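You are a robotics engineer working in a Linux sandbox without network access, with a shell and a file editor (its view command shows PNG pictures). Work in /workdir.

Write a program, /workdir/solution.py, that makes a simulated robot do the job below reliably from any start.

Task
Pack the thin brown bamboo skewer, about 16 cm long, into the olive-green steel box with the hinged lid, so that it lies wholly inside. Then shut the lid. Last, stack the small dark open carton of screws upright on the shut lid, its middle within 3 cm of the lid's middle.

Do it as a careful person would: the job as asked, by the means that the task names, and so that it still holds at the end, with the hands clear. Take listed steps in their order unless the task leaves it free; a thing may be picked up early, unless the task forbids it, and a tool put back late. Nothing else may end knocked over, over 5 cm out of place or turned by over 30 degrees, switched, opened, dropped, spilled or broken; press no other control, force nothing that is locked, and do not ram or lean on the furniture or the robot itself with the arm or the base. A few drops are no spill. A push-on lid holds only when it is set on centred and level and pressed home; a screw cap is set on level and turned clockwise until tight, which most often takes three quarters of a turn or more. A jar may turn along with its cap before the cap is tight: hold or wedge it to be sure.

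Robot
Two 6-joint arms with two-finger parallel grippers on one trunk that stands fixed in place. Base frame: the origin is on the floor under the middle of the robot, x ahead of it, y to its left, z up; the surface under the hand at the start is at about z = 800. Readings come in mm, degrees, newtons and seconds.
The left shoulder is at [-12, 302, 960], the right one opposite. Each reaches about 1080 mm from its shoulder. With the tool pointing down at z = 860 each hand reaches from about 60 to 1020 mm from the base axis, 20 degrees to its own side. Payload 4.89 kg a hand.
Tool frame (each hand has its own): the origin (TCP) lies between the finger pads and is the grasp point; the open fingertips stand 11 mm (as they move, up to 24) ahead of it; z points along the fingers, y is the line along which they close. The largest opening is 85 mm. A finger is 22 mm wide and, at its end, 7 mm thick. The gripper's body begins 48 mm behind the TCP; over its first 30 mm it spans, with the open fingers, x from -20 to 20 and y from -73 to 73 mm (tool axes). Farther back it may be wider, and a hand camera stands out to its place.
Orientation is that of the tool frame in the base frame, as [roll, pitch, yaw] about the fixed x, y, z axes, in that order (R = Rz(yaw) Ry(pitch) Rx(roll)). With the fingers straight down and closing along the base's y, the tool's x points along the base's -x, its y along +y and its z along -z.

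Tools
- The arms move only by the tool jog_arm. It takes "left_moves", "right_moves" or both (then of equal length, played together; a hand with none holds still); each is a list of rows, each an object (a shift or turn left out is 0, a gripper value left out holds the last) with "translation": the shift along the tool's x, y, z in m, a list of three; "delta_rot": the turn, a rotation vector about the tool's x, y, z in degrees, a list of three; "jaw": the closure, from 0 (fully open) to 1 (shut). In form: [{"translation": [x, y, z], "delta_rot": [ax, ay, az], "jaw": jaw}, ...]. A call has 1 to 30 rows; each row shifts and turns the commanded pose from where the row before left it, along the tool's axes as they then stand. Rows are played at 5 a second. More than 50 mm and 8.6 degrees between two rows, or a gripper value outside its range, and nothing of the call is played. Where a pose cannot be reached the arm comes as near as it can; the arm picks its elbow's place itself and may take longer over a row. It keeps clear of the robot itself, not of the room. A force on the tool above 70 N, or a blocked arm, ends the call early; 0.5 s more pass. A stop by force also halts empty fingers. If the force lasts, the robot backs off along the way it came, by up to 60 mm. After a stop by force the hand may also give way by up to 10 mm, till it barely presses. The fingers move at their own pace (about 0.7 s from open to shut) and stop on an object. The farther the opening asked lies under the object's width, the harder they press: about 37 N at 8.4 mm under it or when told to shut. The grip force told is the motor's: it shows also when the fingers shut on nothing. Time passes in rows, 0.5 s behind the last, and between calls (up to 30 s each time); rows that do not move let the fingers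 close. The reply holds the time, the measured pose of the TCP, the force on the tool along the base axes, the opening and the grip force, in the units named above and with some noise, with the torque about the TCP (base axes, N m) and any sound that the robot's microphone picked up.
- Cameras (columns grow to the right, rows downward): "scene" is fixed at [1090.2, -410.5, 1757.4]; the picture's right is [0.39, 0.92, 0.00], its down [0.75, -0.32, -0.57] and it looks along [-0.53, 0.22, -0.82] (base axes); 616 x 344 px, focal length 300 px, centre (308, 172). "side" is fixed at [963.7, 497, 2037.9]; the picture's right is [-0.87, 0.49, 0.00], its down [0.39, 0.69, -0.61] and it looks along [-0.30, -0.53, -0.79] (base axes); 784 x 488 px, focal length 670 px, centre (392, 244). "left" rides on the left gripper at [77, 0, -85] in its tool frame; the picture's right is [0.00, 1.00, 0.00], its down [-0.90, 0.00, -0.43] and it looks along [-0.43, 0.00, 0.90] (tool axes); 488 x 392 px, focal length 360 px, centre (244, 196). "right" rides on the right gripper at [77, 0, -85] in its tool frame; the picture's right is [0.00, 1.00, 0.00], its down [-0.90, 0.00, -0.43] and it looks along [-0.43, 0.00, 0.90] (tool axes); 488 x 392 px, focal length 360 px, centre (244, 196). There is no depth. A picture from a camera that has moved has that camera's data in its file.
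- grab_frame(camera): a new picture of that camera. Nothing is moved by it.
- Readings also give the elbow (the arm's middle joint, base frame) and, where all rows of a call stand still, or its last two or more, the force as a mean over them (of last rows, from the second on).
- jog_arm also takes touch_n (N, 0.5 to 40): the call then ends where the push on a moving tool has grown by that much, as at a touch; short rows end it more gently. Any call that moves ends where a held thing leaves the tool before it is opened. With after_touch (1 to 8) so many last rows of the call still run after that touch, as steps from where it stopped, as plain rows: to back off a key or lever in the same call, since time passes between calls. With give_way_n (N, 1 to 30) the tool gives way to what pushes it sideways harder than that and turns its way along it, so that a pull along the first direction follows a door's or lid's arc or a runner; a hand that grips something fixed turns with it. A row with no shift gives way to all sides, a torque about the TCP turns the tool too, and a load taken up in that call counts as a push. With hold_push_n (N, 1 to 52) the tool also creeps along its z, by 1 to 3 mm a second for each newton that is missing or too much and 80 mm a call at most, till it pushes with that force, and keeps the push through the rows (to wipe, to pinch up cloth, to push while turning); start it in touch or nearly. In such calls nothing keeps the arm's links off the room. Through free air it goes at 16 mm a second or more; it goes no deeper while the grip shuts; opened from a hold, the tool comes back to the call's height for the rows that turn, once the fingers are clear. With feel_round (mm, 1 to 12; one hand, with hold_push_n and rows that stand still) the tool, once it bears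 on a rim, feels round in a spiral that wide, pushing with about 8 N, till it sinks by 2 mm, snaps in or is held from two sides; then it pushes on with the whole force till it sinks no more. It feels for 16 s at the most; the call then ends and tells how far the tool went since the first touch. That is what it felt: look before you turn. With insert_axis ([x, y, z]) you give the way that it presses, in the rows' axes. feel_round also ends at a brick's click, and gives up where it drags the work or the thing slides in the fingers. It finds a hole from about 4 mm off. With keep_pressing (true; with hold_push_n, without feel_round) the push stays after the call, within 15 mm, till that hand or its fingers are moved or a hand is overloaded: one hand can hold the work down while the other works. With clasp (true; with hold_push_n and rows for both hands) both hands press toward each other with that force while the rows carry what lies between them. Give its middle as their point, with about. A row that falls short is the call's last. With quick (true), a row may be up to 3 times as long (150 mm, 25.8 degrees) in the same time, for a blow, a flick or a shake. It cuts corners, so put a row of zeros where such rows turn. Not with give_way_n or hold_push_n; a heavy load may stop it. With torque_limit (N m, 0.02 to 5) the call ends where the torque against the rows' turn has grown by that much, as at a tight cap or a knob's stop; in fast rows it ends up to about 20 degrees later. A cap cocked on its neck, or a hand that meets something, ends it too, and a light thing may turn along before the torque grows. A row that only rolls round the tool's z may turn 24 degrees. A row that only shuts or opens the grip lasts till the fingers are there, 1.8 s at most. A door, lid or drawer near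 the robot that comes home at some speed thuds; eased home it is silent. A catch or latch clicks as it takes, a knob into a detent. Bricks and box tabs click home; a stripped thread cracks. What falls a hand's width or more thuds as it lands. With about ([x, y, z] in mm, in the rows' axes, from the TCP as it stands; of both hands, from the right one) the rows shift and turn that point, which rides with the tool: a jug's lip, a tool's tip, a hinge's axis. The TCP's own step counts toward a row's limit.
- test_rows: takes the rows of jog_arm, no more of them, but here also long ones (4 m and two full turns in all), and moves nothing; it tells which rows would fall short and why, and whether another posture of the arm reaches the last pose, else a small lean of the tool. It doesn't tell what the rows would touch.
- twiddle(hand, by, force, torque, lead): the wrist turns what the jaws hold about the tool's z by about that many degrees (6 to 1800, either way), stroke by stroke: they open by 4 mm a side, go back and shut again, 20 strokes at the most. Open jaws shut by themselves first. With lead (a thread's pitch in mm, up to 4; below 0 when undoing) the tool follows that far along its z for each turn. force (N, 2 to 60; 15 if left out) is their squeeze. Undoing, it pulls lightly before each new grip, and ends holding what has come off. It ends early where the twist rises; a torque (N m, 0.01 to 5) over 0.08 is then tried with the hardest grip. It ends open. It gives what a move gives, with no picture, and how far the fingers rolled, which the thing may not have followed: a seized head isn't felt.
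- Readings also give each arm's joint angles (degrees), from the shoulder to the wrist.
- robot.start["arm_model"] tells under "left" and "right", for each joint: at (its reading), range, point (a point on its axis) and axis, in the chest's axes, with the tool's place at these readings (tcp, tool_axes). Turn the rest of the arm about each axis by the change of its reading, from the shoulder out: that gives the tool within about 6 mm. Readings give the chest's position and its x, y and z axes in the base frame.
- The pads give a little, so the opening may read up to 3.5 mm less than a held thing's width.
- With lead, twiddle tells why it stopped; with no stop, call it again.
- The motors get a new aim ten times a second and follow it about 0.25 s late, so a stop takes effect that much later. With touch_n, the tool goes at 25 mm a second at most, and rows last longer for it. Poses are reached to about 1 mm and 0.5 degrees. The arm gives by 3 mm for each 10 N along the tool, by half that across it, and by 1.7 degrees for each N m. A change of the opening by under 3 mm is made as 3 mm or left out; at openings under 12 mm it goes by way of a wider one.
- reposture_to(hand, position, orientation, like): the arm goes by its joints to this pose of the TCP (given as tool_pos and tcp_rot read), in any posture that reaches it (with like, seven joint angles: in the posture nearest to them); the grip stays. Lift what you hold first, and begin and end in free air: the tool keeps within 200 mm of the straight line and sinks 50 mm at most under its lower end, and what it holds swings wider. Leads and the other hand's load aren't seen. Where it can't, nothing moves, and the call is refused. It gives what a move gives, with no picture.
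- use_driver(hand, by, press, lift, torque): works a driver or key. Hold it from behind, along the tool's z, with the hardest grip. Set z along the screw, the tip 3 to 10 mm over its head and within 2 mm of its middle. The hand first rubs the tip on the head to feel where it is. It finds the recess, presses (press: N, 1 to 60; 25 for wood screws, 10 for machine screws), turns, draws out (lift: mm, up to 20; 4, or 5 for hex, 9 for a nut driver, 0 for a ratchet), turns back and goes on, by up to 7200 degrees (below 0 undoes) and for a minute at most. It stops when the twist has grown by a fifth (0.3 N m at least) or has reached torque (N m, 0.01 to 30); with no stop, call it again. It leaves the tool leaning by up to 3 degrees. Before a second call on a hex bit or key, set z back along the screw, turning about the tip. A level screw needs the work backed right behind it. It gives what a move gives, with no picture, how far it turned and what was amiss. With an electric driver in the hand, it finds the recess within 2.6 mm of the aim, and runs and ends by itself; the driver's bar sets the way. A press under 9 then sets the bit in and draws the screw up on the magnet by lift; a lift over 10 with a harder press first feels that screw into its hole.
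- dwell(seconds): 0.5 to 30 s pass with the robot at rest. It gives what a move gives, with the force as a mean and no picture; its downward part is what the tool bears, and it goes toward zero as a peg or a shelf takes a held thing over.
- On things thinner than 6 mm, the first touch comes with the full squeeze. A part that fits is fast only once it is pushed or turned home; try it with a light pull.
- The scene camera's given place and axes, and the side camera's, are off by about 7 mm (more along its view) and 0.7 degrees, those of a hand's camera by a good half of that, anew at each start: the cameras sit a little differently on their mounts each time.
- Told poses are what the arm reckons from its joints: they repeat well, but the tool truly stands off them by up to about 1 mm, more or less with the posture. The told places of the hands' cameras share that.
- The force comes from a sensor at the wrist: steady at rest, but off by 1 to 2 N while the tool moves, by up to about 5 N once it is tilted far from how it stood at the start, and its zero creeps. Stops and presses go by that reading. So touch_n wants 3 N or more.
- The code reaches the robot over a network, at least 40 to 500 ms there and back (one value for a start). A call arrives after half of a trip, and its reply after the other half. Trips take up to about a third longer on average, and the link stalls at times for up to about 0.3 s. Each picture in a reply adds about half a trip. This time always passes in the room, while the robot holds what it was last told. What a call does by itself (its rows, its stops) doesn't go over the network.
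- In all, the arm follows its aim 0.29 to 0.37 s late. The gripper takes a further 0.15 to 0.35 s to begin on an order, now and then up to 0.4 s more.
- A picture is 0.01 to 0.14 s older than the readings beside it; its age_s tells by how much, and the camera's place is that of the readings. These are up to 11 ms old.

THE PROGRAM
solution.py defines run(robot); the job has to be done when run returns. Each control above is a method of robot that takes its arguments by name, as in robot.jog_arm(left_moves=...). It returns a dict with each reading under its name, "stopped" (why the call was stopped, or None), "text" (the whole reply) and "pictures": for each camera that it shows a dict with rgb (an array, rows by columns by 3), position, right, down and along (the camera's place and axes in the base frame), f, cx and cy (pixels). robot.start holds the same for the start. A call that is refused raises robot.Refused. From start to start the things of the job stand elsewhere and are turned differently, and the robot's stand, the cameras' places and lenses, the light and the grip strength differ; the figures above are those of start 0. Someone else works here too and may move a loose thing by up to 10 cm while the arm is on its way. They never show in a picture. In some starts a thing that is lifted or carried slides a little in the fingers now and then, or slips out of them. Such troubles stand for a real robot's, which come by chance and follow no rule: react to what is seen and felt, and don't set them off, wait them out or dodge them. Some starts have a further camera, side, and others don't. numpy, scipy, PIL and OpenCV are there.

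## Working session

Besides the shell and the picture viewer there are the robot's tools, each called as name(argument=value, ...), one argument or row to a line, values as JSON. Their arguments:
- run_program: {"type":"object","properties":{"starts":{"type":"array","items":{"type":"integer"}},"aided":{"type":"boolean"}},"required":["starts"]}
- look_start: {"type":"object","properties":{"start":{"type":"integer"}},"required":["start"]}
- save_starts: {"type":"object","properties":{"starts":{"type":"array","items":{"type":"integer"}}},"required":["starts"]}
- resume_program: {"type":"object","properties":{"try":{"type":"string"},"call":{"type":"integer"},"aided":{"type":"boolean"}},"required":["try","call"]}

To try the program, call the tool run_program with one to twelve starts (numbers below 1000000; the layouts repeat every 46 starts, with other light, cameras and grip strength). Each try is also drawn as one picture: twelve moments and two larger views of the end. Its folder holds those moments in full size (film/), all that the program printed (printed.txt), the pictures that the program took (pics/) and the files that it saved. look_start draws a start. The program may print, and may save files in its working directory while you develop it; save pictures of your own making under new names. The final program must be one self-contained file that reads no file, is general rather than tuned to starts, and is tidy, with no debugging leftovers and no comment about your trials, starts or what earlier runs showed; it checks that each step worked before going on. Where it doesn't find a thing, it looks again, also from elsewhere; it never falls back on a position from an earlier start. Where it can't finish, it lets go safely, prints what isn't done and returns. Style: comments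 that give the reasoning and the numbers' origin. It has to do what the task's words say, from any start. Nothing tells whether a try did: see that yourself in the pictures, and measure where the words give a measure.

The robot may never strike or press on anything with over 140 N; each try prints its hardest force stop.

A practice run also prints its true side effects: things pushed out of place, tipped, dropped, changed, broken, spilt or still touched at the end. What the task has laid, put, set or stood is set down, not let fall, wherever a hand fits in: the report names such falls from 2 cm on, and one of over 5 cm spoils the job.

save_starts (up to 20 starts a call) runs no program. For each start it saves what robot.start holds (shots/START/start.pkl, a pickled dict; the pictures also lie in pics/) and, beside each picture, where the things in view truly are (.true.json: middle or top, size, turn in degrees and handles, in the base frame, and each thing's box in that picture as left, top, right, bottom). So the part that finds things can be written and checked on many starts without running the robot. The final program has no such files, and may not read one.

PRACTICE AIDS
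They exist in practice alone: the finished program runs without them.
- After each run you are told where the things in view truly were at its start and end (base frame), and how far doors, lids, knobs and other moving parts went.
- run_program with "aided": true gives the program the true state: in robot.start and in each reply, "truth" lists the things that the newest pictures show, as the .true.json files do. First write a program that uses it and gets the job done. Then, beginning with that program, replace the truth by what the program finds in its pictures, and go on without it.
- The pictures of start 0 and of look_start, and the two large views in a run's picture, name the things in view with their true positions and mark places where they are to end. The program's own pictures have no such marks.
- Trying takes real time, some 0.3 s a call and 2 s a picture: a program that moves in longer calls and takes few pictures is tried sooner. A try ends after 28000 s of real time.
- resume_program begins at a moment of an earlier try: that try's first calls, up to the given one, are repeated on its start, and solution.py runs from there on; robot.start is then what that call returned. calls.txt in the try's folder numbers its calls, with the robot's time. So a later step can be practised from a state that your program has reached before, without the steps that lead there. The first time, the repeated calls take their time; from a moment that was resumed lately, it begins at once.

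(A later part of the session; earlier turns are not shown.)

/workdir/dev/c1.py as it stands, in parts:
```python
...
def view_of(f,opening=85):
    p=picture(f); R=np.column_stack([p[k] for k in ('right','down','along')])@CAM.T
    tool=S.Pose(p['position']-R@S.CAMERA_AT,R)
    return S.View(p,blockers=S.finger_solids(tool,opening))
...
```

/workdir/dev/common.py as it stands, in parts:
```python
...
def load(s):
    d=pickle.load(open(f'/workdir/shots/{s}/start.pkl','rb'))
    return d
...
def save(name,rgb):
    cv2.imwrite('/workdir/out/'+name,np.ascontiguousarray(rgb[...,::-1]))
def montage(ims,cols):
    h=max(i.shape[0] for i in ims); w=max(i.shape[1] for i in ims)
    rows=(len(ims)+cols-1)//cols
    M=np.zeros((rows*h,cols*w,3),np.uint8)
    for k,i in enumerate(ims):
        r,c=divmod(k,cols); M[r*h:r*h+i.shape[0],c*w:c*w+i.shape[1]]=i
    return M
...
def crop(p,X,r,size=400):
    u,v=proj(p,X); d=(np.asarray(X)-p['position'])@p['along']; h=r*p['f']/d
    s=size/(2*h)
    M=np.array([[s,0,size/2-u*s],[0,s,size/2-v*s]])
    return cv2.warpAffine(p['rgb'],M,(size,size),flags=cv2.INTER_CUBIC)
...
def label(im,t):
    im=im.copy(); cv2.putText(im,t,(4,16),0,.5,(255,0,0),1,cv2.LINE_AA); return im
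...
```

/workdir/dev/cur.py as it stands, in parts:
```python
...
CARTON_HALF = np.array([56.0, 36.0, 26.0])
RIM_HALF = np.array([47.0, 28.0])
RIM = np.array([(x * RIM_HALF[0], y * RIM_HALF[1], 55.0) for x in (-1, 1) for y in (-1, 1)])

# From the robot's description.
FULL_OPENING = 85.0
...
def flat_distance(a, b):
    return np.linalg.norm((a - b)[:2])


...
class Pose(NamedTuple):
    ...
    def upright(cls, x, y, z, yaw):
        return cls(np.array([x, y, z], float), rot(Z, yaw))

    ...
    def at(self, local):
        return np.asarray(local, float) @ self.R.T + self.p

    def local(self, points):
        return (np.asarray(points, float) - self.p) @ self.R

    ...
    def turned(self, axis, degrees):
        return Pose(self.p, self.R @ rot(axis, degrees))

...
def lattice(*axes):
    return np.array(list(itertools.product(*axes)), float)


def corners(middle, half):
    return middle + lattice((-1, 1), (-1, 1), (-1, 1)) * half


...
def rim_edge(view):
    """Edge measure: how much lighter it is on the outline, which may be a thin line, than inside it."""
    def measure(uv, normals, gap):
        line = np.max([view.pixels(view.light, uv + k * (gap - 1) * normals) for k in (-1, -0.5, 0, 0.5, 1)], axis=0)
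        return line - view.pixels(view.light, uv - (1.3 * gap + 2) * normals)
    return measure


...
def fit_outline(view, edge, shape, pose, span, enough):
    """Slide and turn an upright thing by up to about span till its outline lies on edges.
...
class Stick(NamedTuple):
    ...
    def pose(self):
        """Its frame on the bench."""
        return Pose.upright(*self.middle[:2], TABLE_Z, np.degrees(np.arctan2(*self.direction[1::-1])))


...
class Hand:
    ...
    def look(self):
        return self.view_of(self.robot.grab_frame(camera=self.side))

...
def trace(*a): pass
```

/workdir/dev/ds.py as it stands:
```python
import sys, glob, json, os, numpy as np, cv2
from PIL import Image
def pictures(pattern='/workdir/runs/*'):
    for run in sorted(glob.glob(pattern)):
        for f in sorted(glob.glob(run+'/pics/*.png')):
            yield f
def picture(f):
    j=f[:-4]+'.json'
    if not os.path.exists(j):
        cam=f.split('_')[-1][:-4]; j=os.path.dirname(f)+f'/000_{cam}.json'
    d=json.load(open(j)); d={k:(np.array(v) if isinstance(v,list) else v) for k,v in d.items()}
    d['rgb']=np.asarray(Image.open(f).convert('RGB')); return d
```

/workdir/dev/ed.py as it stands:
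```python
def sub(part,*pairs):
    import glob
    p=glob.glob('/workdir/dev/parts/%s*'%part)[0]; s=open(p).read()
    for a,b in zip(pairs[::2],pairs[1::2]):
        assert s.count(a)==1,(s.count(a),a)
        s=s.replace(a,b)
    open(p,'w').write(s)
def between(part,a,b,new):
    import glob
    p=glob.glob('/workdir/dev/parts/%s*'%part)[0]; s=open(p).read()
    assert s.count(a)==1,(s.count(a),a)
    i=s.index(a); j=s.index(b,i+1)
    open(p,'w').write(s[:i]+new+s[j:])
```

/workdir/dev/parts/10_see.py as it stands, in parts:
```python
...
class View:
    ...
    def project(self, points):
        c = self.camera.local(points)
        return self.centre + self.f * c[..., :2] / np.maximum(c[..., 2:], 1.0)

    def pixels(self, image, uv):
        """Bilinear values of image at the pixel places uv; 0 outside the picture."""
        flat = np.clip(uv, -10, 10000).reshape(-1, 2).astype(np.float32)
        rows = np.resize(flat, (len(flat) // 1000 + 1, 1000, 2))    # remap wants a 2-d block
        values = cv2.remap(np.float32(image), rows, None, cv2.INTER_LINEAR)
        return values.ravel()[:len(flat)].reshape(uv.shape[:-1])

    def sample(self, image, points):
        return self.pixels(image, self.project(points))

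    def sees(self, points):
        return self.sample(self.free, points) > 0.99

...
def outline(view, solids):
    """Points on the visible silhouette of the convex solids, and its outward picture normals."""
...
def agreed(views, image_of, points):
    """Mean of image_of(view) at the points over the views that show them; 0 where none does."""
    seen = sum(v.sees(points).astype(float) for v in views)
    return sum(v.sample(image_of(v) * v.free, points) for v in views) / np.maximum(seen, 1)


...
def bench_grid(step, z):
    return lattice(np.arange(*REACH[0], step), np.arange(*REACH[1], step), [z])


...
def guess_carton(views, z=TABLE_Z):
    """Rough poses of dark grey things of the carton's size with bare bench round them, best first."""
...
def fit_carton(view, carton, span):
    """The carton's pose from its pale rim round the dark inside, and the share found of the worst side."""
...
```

View /workdir/out/m.png

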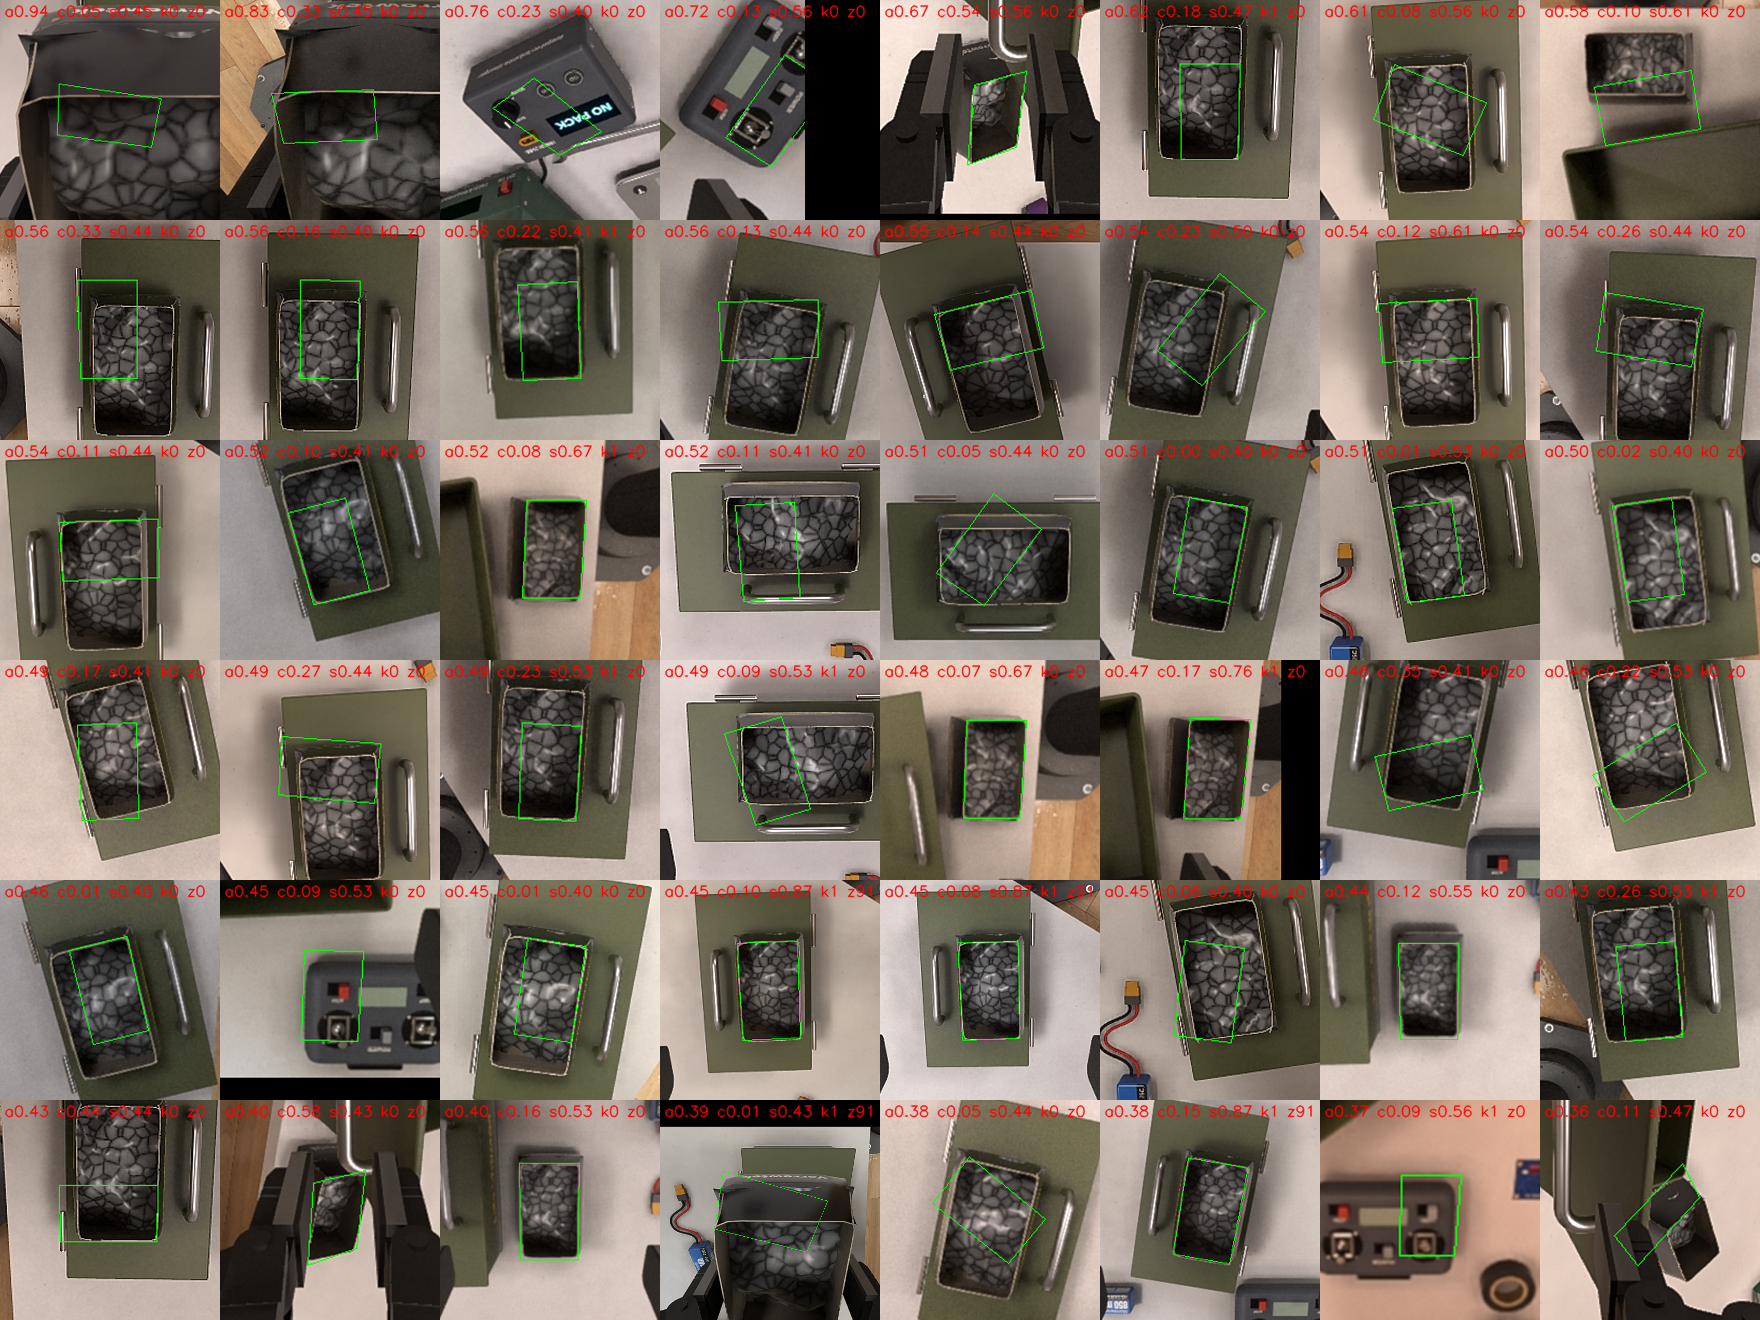

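```bash
cd /workdir/dev && cat > c3.py <<'E'
from c1 import *
from common import crop, montage, label, save
rows=pickle.load(open('/tmp/c2.pkl','rb'))
def line(v,c):
    out=[];out2=[]
    for k in (0,1):
        for sign in (-1,1):
            across=np.arange(-8,3.1,0.5); along=np.linspace(-.85,.85,30)*S.RIM_HALF[1-k]
            pts=np.zeros((len(across),len(along),3)); pts[...,2]=55
            pts[...,k]=sign*(S.RIM_HALF[k]+across[:,None]); pts[...,1-k]=along
            L=v.sample(v.light,c.at(pts)); seen=v.sees(c.at(pts)).all(0)
            if seen.sum()<8: out.append(0); out2.append(0); continue
            L=L[:,seen]
            prof=np.median(L,1)
            out.append(prof[across>=-3].max()-prof[across<=-4].mean())
            out2.append(np.log(prof[across>=-3].max()/prof[across<=-4].mean()))
    return min(out),min(out2)
def texture(v,c):
    ins=c.at(S.lattice(np.arange(-40,41,2),np.arange(-22,23,2),[55]))
    L=v.sample(v.light,ins); return np.median(L)
R=[]
for a,col,s,f,kind,p,yaw in rows:
    v=view_of(f); c=S.Pose.upright(*p,yaw)
    R.append((*line(v,c),s,f,kind,p,yaw))
R.sort(key=lambda r:r[0]); pickle.dump(R,open('/tmp/c3.pkl','wb'))
print(np.histogram([r[0] for r in R],np.arange(-0.1,.6,.025))[0])
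def show(rs,name):
    ims=[]
    for a,b,s,f,kind,p,yaw in rs:
        P=picture(f); P['rgb']=P['rgb'].copy(); v=view_of(f); c=S.Pose.upright(*p,yaw)
        cv2.polylines(P['rgb'],[cv2.convexHull(np.int32(v.project(c.at(S.RIM))))],True,(0,255,0),1)
        ims.append(label(crop(P,p+[0,0,50],85,190),'%.2f %.2f s%.2f z%d'%(a,b,s,p[2]-800)))
    save(name,montage(ims,10))
show(R[25:105],'m.png')
E
python3 c3.py
```

```text
[ 0  0  0  3 14 17 16 18 15 14 14 14 22 22 14 20 15 21 16  6  5  3  0  0
  0  0  0]
```

View /workdir/out/m.png

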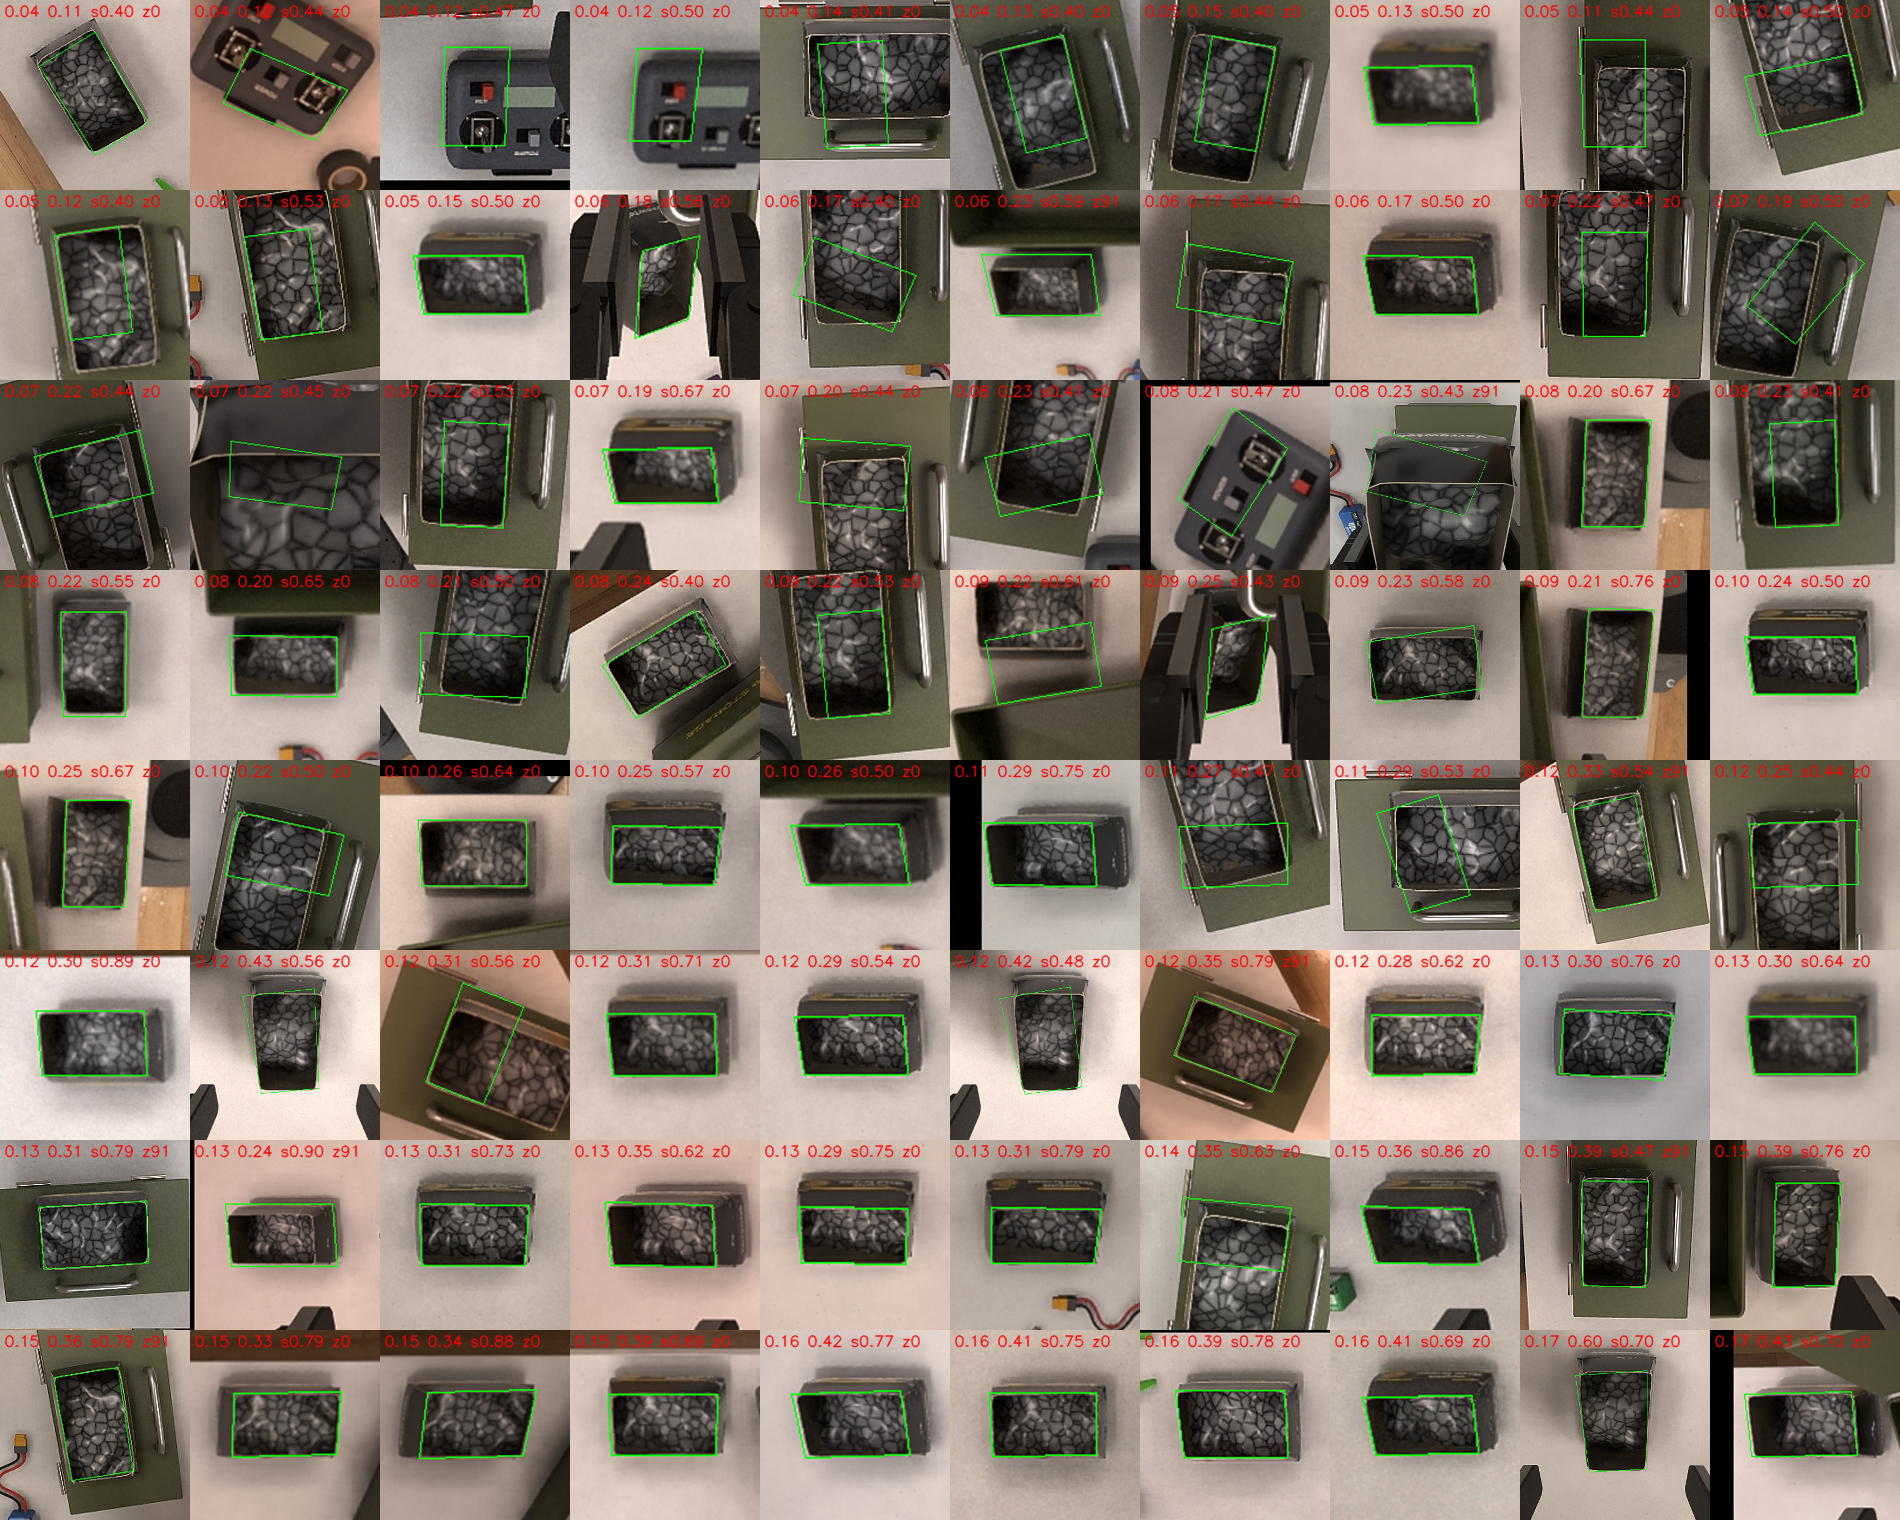

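```bash
cd /workdir/dev && cat > c4.py <<'E'
from c1 import *
from common import crop, montage, label, save
import re
def line(v,c):
    out=[]
    for k in (0,1):
        for sign in (-1,1):
            across=np.arange(-8,3.1,0.5); along=np.linspace(-.85,.85,30)*S.RIM_HALF[1-k]
            pts=np.zeros((len(across),len(along),3)); pts[...,2]=55
            pts[...,k]=sign*(S.RIM_HALF[k]+across[:,None]); pts[...,1-k]=along
            L=v.sample(v.light,c.at(pts)); seen=v.sees(c.at(pts)).all(0)
            if seen.sum()<8: out.append(0); continue
            prof=np.median(L[:,seen],1)
            out.append(prof[across>=-3].max()-prof[across<=-4].mean())
    return min(out)
def blob(v,c):
    hull=c.at(S.corners(S.Z*S.CARTON_HALF[2],S.CARTON_HALF))
    pts,n=S.outline(v,[hull]); per=v.f/v.camera.local(c.p)[2]
    uv=v.project(pts)+8*per*n; ok=v.pixels(v.free,uv)>0.99
    return v.pixels((v.light<0.45)*v.grey,uv)[ok].mean() if ok.any() else 0
def tex(v,c):
    P=S.lattice(np.arange(-42,43,1.),np.arange(-24,25,1.),[55])
    L=np.log(v.sample(v.light,c.at(P)).reshape(85,49)+.05)
    d=np.abs(cv2.GaussianBlur(L,(0,0),.7)-cv2.GaussianBlur(L,(0,0),2.5))
    return np.median(d[8:-8,6:-6])
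def work2(f):
    v=view_of(f); out=[]
    if v.camera.p[2]<1000 or v.camera.R[2,2]>-0.5: return out
    grid=S.bench_grid(20,800.)
    core=S.agreed([v],lambda v:v.dark*v.grey,grid[:,None]+S.lattice((-25,0,25),(-25,0,25),(45,))).mean(1)
    pts=grid[(core>0.7)&(grid[:,0]>600)&(np.abs(grid[:,1])>390)&(np.linalg.norm(grid-v.camera.p,axis=1)<480)]
    rng=np.random.default_rng(0)
    for p in pts[rng.permutation(len(pts))[:25]]:
        for y in range(0,180,30):
            c,s=S.fit_carton(v,S.Pose.upright(*p,y),20)
            if s>=0.35 and not any(np.linalg.norm(c.p-o[2])<3 for o in out): out.append((f,0,c.p,c.yaw,s,line(v,c),blob(v,c),tex(v,c)))
    return out
if __name__=='__main__':
    R=pickle.load(open('/tmp/c1.pkl','rb')); best={}
    for r in R:
        if r[0] not in best or r[4]>best[r[0]][4]: best[r[0]]=r
    T=[]
    for f,kind,p,yaw,s in best.values():
        v=view_of(f); c=S.Pose.upright(*p,yaw); uv=v.project(p+[0,0,40]); d=np.linalg.norm(v.camera.p-p-[0,0,40])
        if abs(uv[0]-244)<60 and abs(uv[1]-196)<90 and 190<d<400 and s>=0.4: T.append((f,kind,p,yaw,s,line(v,c),blob(v,c),tex(v,c),d))
    T.sort(key=lambda r:r[5]); print(len(T))
    for r in T[:12]: print(r[0][14:],r[2].round(),np.round(r[4:],3))
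    print('true',np.percentile([r[4:8] for r in T],[0,2,10,50,90,98,100],axis=0).round(3))
    fs=[f for pat in ('03[4-9]*','04[12]*') for f in pictures('/workdir/runs/'+pat) if f.endswith(('left.png','right.png'))]
    with Pool(2) as p: N=sum(p.map(work2,fs,10),[])
    N.sort(key=lambda r:-r[5]); print(len(N),len({r[0] for r in N}))
    print('false',np.percentile([r[4:8] for r in N],[0,2,10,50,90,98,100],axis=0).round(3))
    pickle.dump((T,N),open('/tmp/c4.pkl','wb'))
    ims=[]
    for f,kind,p,yaw,s,a,b,t,*_ in T[:10]+N[:30]:
        P=picture(f); P['rgb']=P['rgb'].copy(); v=view_of(f); c=S.Pose.upright(*p,yaw)
        cv2.polylines(P['rgb'],[cv2.convexHull(np.int32(v.project(c.at(S.RIM))))],True,(0,255,0),1)
        ims.append(label(crop(P,p+[0,0,50],85,190),'%.2f s%.2f %.2f %.2f'%(a,s,b,t)))
    save('m.png',montage(ims,10))
E
time OMP_NUM_THREADS=1 python3 c4.py
```

```text
153
039_start23237/pics/118_right.png [596.  67. 800.] [6.1100e-01 2.8000e-02 2.9900e-01 9.3000e-02 3.7956e+02]
041_start32254/pics/082_right.png [ 504. -115.  800.] [4.12000e-01 3.30000e-02 3.32000e-01 7.40000e-02 3.86573e+02]
042_start32917/pics/150_left.png [785. 472. 800.] [4.44000e-01 3.80000e-02 2.33000e-01 6.20000e-02 3.71957e+02]
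041_start32681/pics/109_left.png [564. 142. 800.] [4.71000e-01 6.70000e-02 5.23000e-01 7.90000e-02 3.86905e+02]
042_start33250/pics/091_right.png [563.  93. 800.] [5.00000e-01 6.90000e-02 3.99000e-01 6.80000e-02 3.82112e+02]
042_start33152/pics/078_left.png [453. 516. 800.] [4.55000e-01 7.20000e-02 8.52000e-01 4.90000e-02 3.14349e+02]
042_start33011/pics/087_left.png [488. 193. 800.] [5.29000e-01 7.30000e-02 3.92000e-01 6.90000e-02 3.88906e+02]
038_start5333/pics/060_left.png [556.  73. 800.] [5.45000e-01 7.80000e-02 1.34000e-01 6.30000e-02 3.79936e+02]
042_start32964/pics/063_right.png [448.  75. 800.] [4.00000e-01 8.30000e-02 1.02000e-01 9.50000e-02 3.83919e+02]
041_start32633/pics/086_left.png [514. 302. 800.] [5.29000e-01 8.60000e-02 3.54000e-01 7.00000e-02 3.87106e+02]
039_start23312/pics/089_right.png [495.  32. 891.] [5.42000e-01 1.15000e-01 4.60000e-02 9.40000e-02 2.91431e+02]
042_start32917/pics/188_left.png [518. 423. 891.] [7.86000e-01 1.24000e-01 4.30000e-02 8.00000e-02 2.90389e+02]
true [[0.4   0.028 0.    0.049]
 [0.455 0.067 0.    0.068]
 [0.622 0.174 0.    0.073]
 [0.933 0.284 0.    0.088]
 [1.    0.368 0.147 0.101]
 [1.    0.424 0.391 0.109]
 [1.    0.448 0.852 0.112]]
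25 19
false [[ 0.357 -0.016  0.213  0.015]
 [ 0.36  -0.012  0.221  0.015]
 [ 0.375  0.001  0.234  0.026]
 [ 0.4    0.022  0.381  0.047]
 [ 0.52   0.056  0.661  0.077]
 [ 0.568  0.089  0.723  0.084]
 [ 0.6    0.1    0.758  0.084]]
real	0m40.035s
user	1m13.716s
sys	0m0.588s
```

View /workdir/out/m.png

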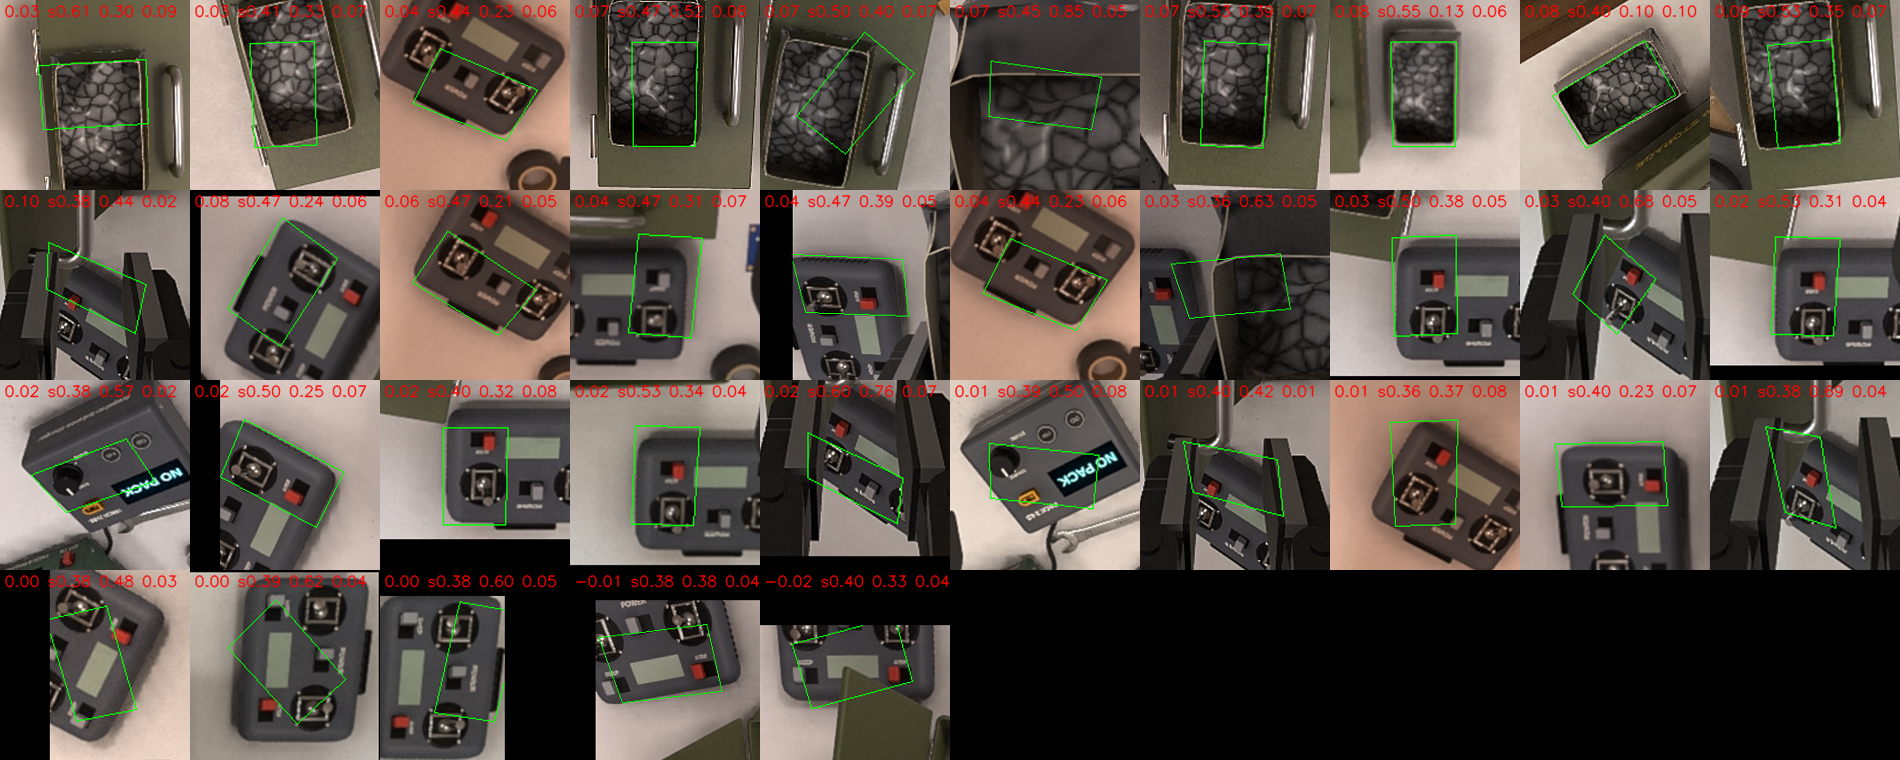

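```bash
cd /workdir/dev && cat > c5.py <<'E'
from c4 import *
def work3(f):
    v=view_of(f)
    if v.camera.p[2]<1000 or v.camera.R[2,2]>-0.5: return None
    fits=[]
    for z in (800.,891.):
        ray=v.camera.R[:,2]; c=v.camera.p+ray*(z+40-v.camera.p[2])/ray[2]
        if not 190<np.linalg.norm(c-v.camera.p)<460: continue
        g=[p for p in S.guess_carton([v],z) if S.flat_distance(p.p,c)<70][:1]
        if v.sample(v.dark*v.grey,c+S.lattice((-15,0,15),(-15,0,15),(0,))).mean()>0.6: g+=[S.Pose.upright(*c[:2],z,y) for y in range(0,180,20)]
        fits+=[S.fit_carton(v,p,20) for p in g]
    if not fits: return None
    c,s=max(fits,key=lambda x:x[1])
    if s<0.45: return None
    return (f,0,c.p,c.yaw,s,line(v,c),blob(v,c),np.linalg.norm(c.p+[0,0,40]-v.camera.p))
if __name__=='__main__':
    fs=[f for pat in ('01[5-9]*','02*','03*','04*') for f in pictures('/workdir/runs/'+pat) if f.endswith(('left.png','right.png'))]
    with Pool(2) as p: T=[r for r in p.map(work3,fs,10) if r]
    pickle.dump(T,open('/tmp/c5.pkl','wb')); print(len(T))
    print(np.percentile([r[4:8] for r in T],[0,1,2,5,10,50,90,95,98,99,100],axis=0).round(3))
    ims=[]
    for f,kind,p,yaw,s,a,b,t in sorted(T,key=lambda r:-r[6])[:30]+sorted(T,key=lambda r:r[5])[:20]:
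        P=picture(f); P['rgb']=P['rgb'].copy(); v=view_of(f); c=S.Pose.upright(*p,yaw)
        cv2.polylines(P['rgb'],[cv2.convexHull(np.int32(v.project(c.at(S.RIM))))],True,(0,255,0),1)
        ims.append(label(crop(P,p+[0,0,50],85,190),'%.2f s%.2f b%.2f %d'%(a,s,b,t)))
    save('m.png',montage(ims,10))
E
time OMP_NUM_THREADS=1 python3 c5.py
```

```text
430
[[4.50000e-01 8.00000e-03 0.00000e+00 1.83081e+02]
 [4.55000e-01 3.90000e-02 0.00000e+00 1.91292e+02]
 [4.72000e-01 5.20000e-02 0.00000e+00 1.91635e+02]
 [5.42000e-01 1.33000e-01 0.00000e+00 1.92139e+02]
 [7.14000e-01 1.75000e-01 0.00000e+00 1.92857e+02]
 [9.29000e-01 2.71000e-01 0.00000e+00 2.90598e+02]
 [1.00000e+00 3.72000e-01 1.64000e-01 2.93478e+02]
 [1.00000e+00 3.98000e-01 2.11000e-01 2.98190e+02]
 [1.00000e+00 4.16000e-01 2.84000e-01 3.80855e+02]
 [1.00000e+00 4.24000e-01 3.81000e-01 3.83026e+02]
 [1.00000e+00 4.48000e-01 9.14000e-01 4.51617e+02]]
real	2m59.374s
user	5m24.003s
sys	0m28.861s
```

View /workdir/out/m.png

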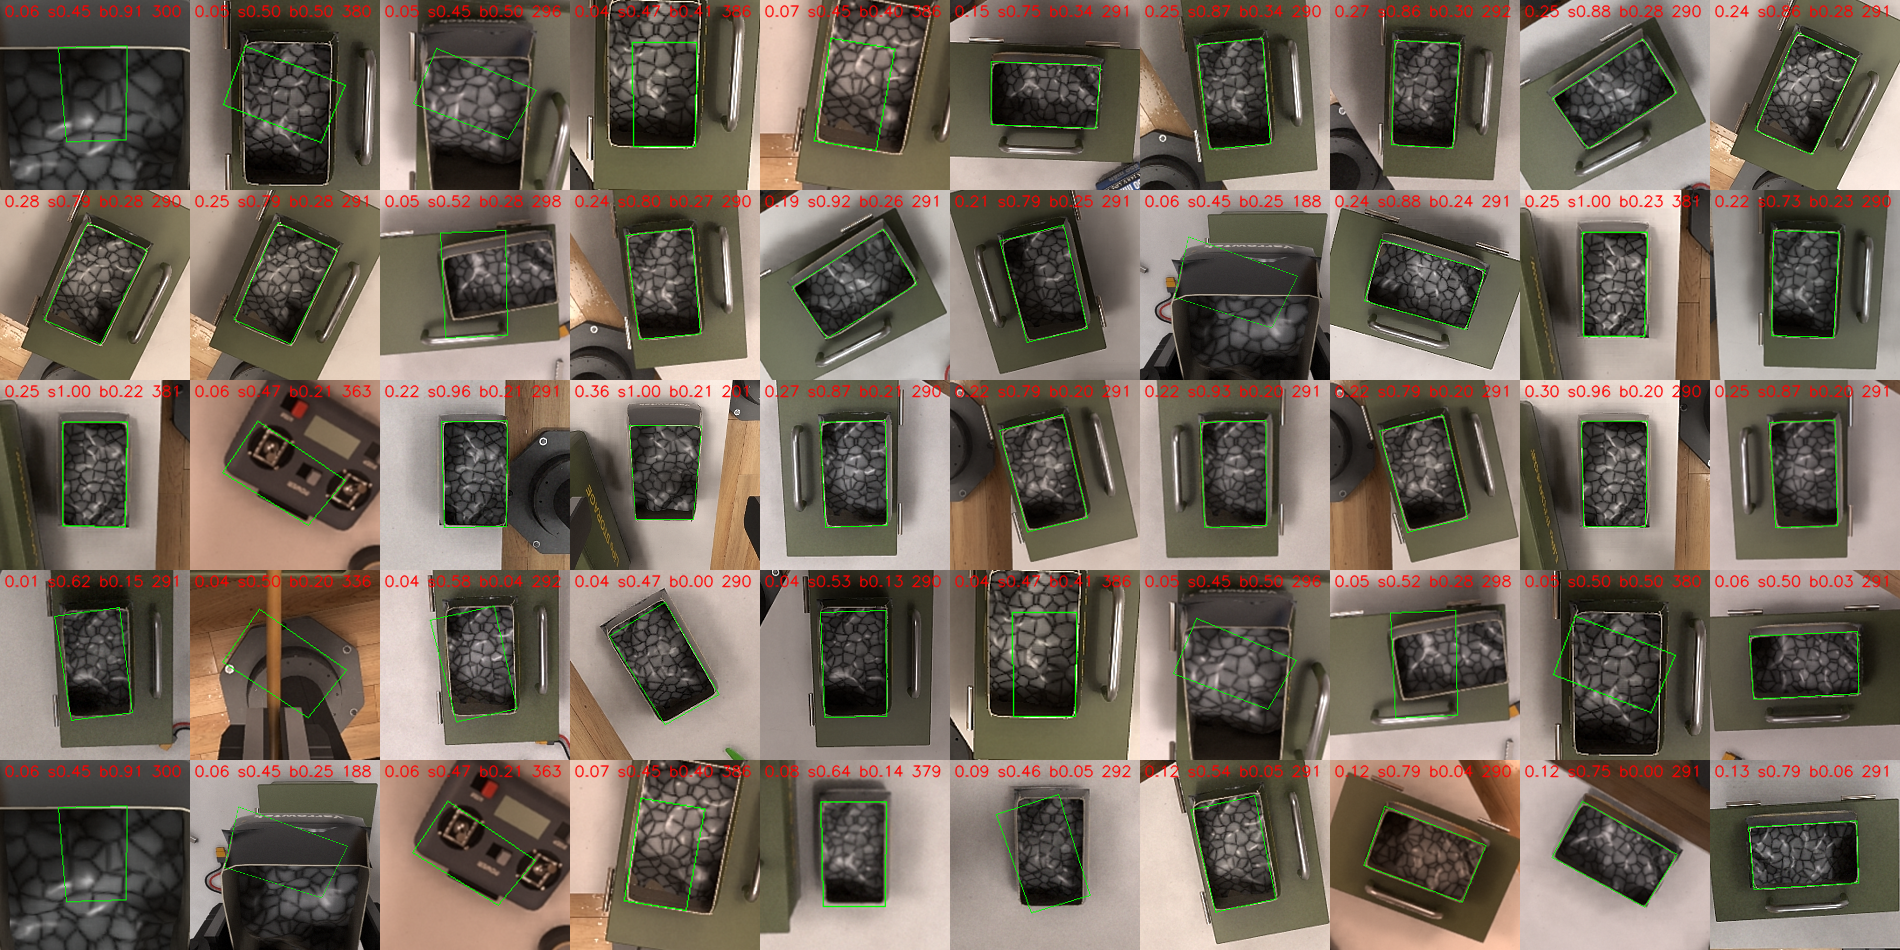

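```bash
cd /workdir/dev && cmp ../solution.py final_v1.py && echo "solution is v1" && cp -r parts /tmp/parts_before_v2 && grep -n "def bench_white" -A10 parts/10_see.py && grep -n "fit_carton" -B1 -A3 parts/40_job.py && grep -n "def fit_carton" -A14 parts/10_see.py
```

```text
solution is v1
6:def bench_white(rgb):
7-    """Colour of the white bench in this picture: the brighter half of its nearly grey pixels."""
8-    px = rgb[::4, ::4].reshape(-1, 3) + 1.0
9-    warmth, light = px[:, 0] / px[:, 2], px[:, 1] / np.percentile(px[:, 1], 97)
10-    # The camera's cast may be as strong as a colour, so grey is what the least warm bright things
11-    # show. The wooden floor is 1.6 times as warm as that.
12-    grey = px[(warmth < 1.25 * np.percentile(warmth[light > 0.6], 15)) & (light > 0.3)]
13-    return np.median(grey[grey.mean(1) >= np.median(grey.mean(1))], axis=0)
14-
15-
16-class View:
240-                on_lid = [pose for pose in guess_carton([view], TABLE_Z + LID_TOP) if self.over_box(pose.p)]
241:                fits = [fit_carton(view, pose, 20) for pose in [rough] + guess_carton([view]) + on_lid]
242-                carton, support = max(fits, key=lambda fit: fit[1])
243-                trace('carton', carton, support)
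244-                if support < 0.5:
--
380-        expected = take @ held
381:        carton, support = fit_carton(hand.look(), expected, 12)
382-        trace('last', carton, support)
383-        if support < 0.4:
384-            raise Setback("the carton is no longer where it was seen")
273:def fit_carton(view, carton, span):
274-    """The carton's pose from its pale rim round the dark inside, and the share found of the worst side."""
275-    carton, found, local = fit_outline(view, rim_edge(view), lambda pose: [pose.at(RIM)], carton, span, 0.35)
276-    # Just inside the rim it is dark all round, under half the bench's light. Ragged dark things have
277-    # edges everywhere too, but the bench shows through them.
278-    inside = lattice(np.arange(-44, 45, 2), np.arange(-25, 26, 2), [RIM[0, 2]])
279-    border = inside[np.any(np.abs(inside[:, :2]) > RIM_HALF - 5, axis=1)]
280-    if np.percentile(view.sample(view.light, carton.at(border)), 90) > 0.62:
281-        return carton, 0.0
282-    sides = [sign * local[:, k] > RIM_HALF[k] - 0.1 for k in (0, 1) for sign in (-1, 1)]
283-    return carton, min(np.mean(found[side] > 0.08) if side.sum() >= 4 else 0.0 for side in sides)
284-
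285-
286-class Stick(NamedTuple):
287-    """A straight brown stretch: its two ends, and for each whether it was seen to end there."""
```

```bash
cd /workdir/dev && python3 - <<'E'
from ed import *
between('10','def fit_carton','class Stick','''def fit_carton(view, carton, span):
    """The carton's pose from its pale rim round the dark inside, and the contrast of the rim's faintest side."""
    carton = fit_outline(view, rim_edge(view), lambda pose: [pose.at(RIM)], carton, span, 0.35)[0]
    # Just inside the rim it is dark all round, under half the bench's light. Ragged dark things have
    # edges everywhere too, but the bench shows through them.
    inside = lattice(np.arange(-44, 45, 2), np.arange(-25, 26, 2), [RIM[0, 2]])
    border = inside[np.any(np.abs(inside[:, :2]) > RIM_HALF - 5, axis=1)]
    if np.percentile(view.sample(view.light, carton.at(border)), 90) > 0.62:
        return carton, 0.0
    # Each side of the rim is one straight line, so it outlasts a median along it; chance edges don't.
    across, contrasts = np.arange(-8, 3.1, 0.5), []
    for quarter in range(4):
        out, length = np.roll(RIM_HALF, quarter)
        strip = lattice(out + across, np.linspace(-0.85, 0.85, 30) * length, [RIM[0, 2]])
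        strip = carton.turned(Z, 90 * quarter).at(strip).reshape(len(across), -1, 3)
        strip = strip[:, view.sees(strip).all(0)]
        if strip.shape[1] < 8:
            return carton, 0.0
        profile = np.median(view.sample(view.light, strip), axis=1)
        contrasts.append(profile[across >= -3].max() - profile[across <= -4].mean())
    return carton, min(contrasts)


''')
sub('00','''RIM = np.array([(x * RIM_HALF[0], y * RIM_HALF[1], 55.0) for x in (-1, 1) for y in (-1, 1)])
''','''RIM = np.array([(x * RIM_HALF[0], y * RIM_HALF[1], 55.0) for x in (-1, 1) for y in (-1, 1)])
RIM_CONTRAST = 0.11        # of the bench's light: about 0.27 for the rim, under 0.1 for a dark gadget's face
''')
sub('40','''                carton, support = max(fits, key=lambda fit: fit[1])
                trace('carton', carton, support)
                if support < 0.5:''','''                carton, rim = max(fits, key=lambda fit: fit[1])
                trace('carton', carton, rim)
                if rim < RIM_CONTRAST:''','''        carton, support = fit_carton(hand.look(), expected, 12)
        trace('last', carton, support)
        if support < 0.4:''','''        carton, rim = fit_carton(hand.look(), expected, 12)
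        trace('last', carton, rim)
        if rim < RIM_CONTRAST:''')
E
cat > mkcur.py <<'E'
import glob
src=''.join(open(f).read() for f in sorted(glob.glob('/workdir/dev/parts/*.py')))
open('/workdir/dev/cur.py','w').write(src+'\ndef trace(*a): pass\n')
E
python3 mkcur.py
cat > c6.py <<'E'
from c1 import *
from common import crop, montage, label, save
def work6(f):
    v=view_of(f); out=[]
    if v.camera.p[2]<1000 or v.camera.R[2,2]>-0.5: return out
    seeds=S.guess_carton([v])
    grid=S.bench_grid(25,800.)
    core=S.agreed([v],lambda v:v.dark*v.grey,grid[:,None]+S.lattice((-20,0,20),(-20,0,20),(45,))).mean(1)
    pts=grid[(core>0.6)&((grid[:,0]>720)|(grid[:,0]<350)|((np.abs(grid[:,1])>420)&(grid[:,0]>620))|(grid[:,1]<-500))&(np.linalg.norm(grid-v.camera.p,axis=1)<500)]
    rng=np.random.default_rng(0)
    for p in pts[rng.permutation(len(pts))[:10]]:
        seeds+=[S.Pose.upright(*p,y) for y in range(0,180,45)]
    n=0
    for p in seeds:
        c,s=S.fit_carton(v,p,20); n+=1
        far=c.p[0]>720 or c.p[0]<350 or (abs(c.p[1])>420 and c.p[0]>620) or c.p[1]<-500
        if far and s>0.05 and not any(np.linalg.norm(c.p-o[1])<8 for o in out): out.append((f,c.p,c.yaw,s))
    return out
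if __name__=='__main__':
    fs=[f for pat in ('038*','039*','04[12]*') for f in pictures('/workdir/runs/'+pat) if f.endswith(('left.png','right.png'))]
    with Pool(2) as p: N=sum(p.map(work6,fs,10),[])
    N.sort(key=lambda r:-r[3]); print(len(N), np.round([r[3] for r in N[:40]],2)); pickle.dump(N,open('/tmp/c6.pkl','wb'))
    ims=[]
    for f,p,yaw,s in N[:30]:
        P=picture(f); P['rgb']=P['rgb'].copy(); v=view_of(f); c=S.Pose.upright(*p,yaw)
        cv2.polylines(P['rgb'],[cv2.convexHull(np.int32(v.project(c.at(S.RIM))))],True,(0,255,0),1)
        ims.append(label(crop(P,p+[0,0,50],85,190),'%.2f %d %d'%(s,p[0],p[1])))
    save('m.png',montage(ims,10))
E
time OMP_NUM_THREADS=1 python3 c6.py
```

```text
19 [0.16 0.13 0.13 0.12 0.11 0.09 0.09 0.08 0.08 0.07 0.07 0.07 0.06 0.06
 0.06 0.06 0.06 0.05 0.05]
real	1m9.405s
user	2m11.649s
sys	0m4.464s
```

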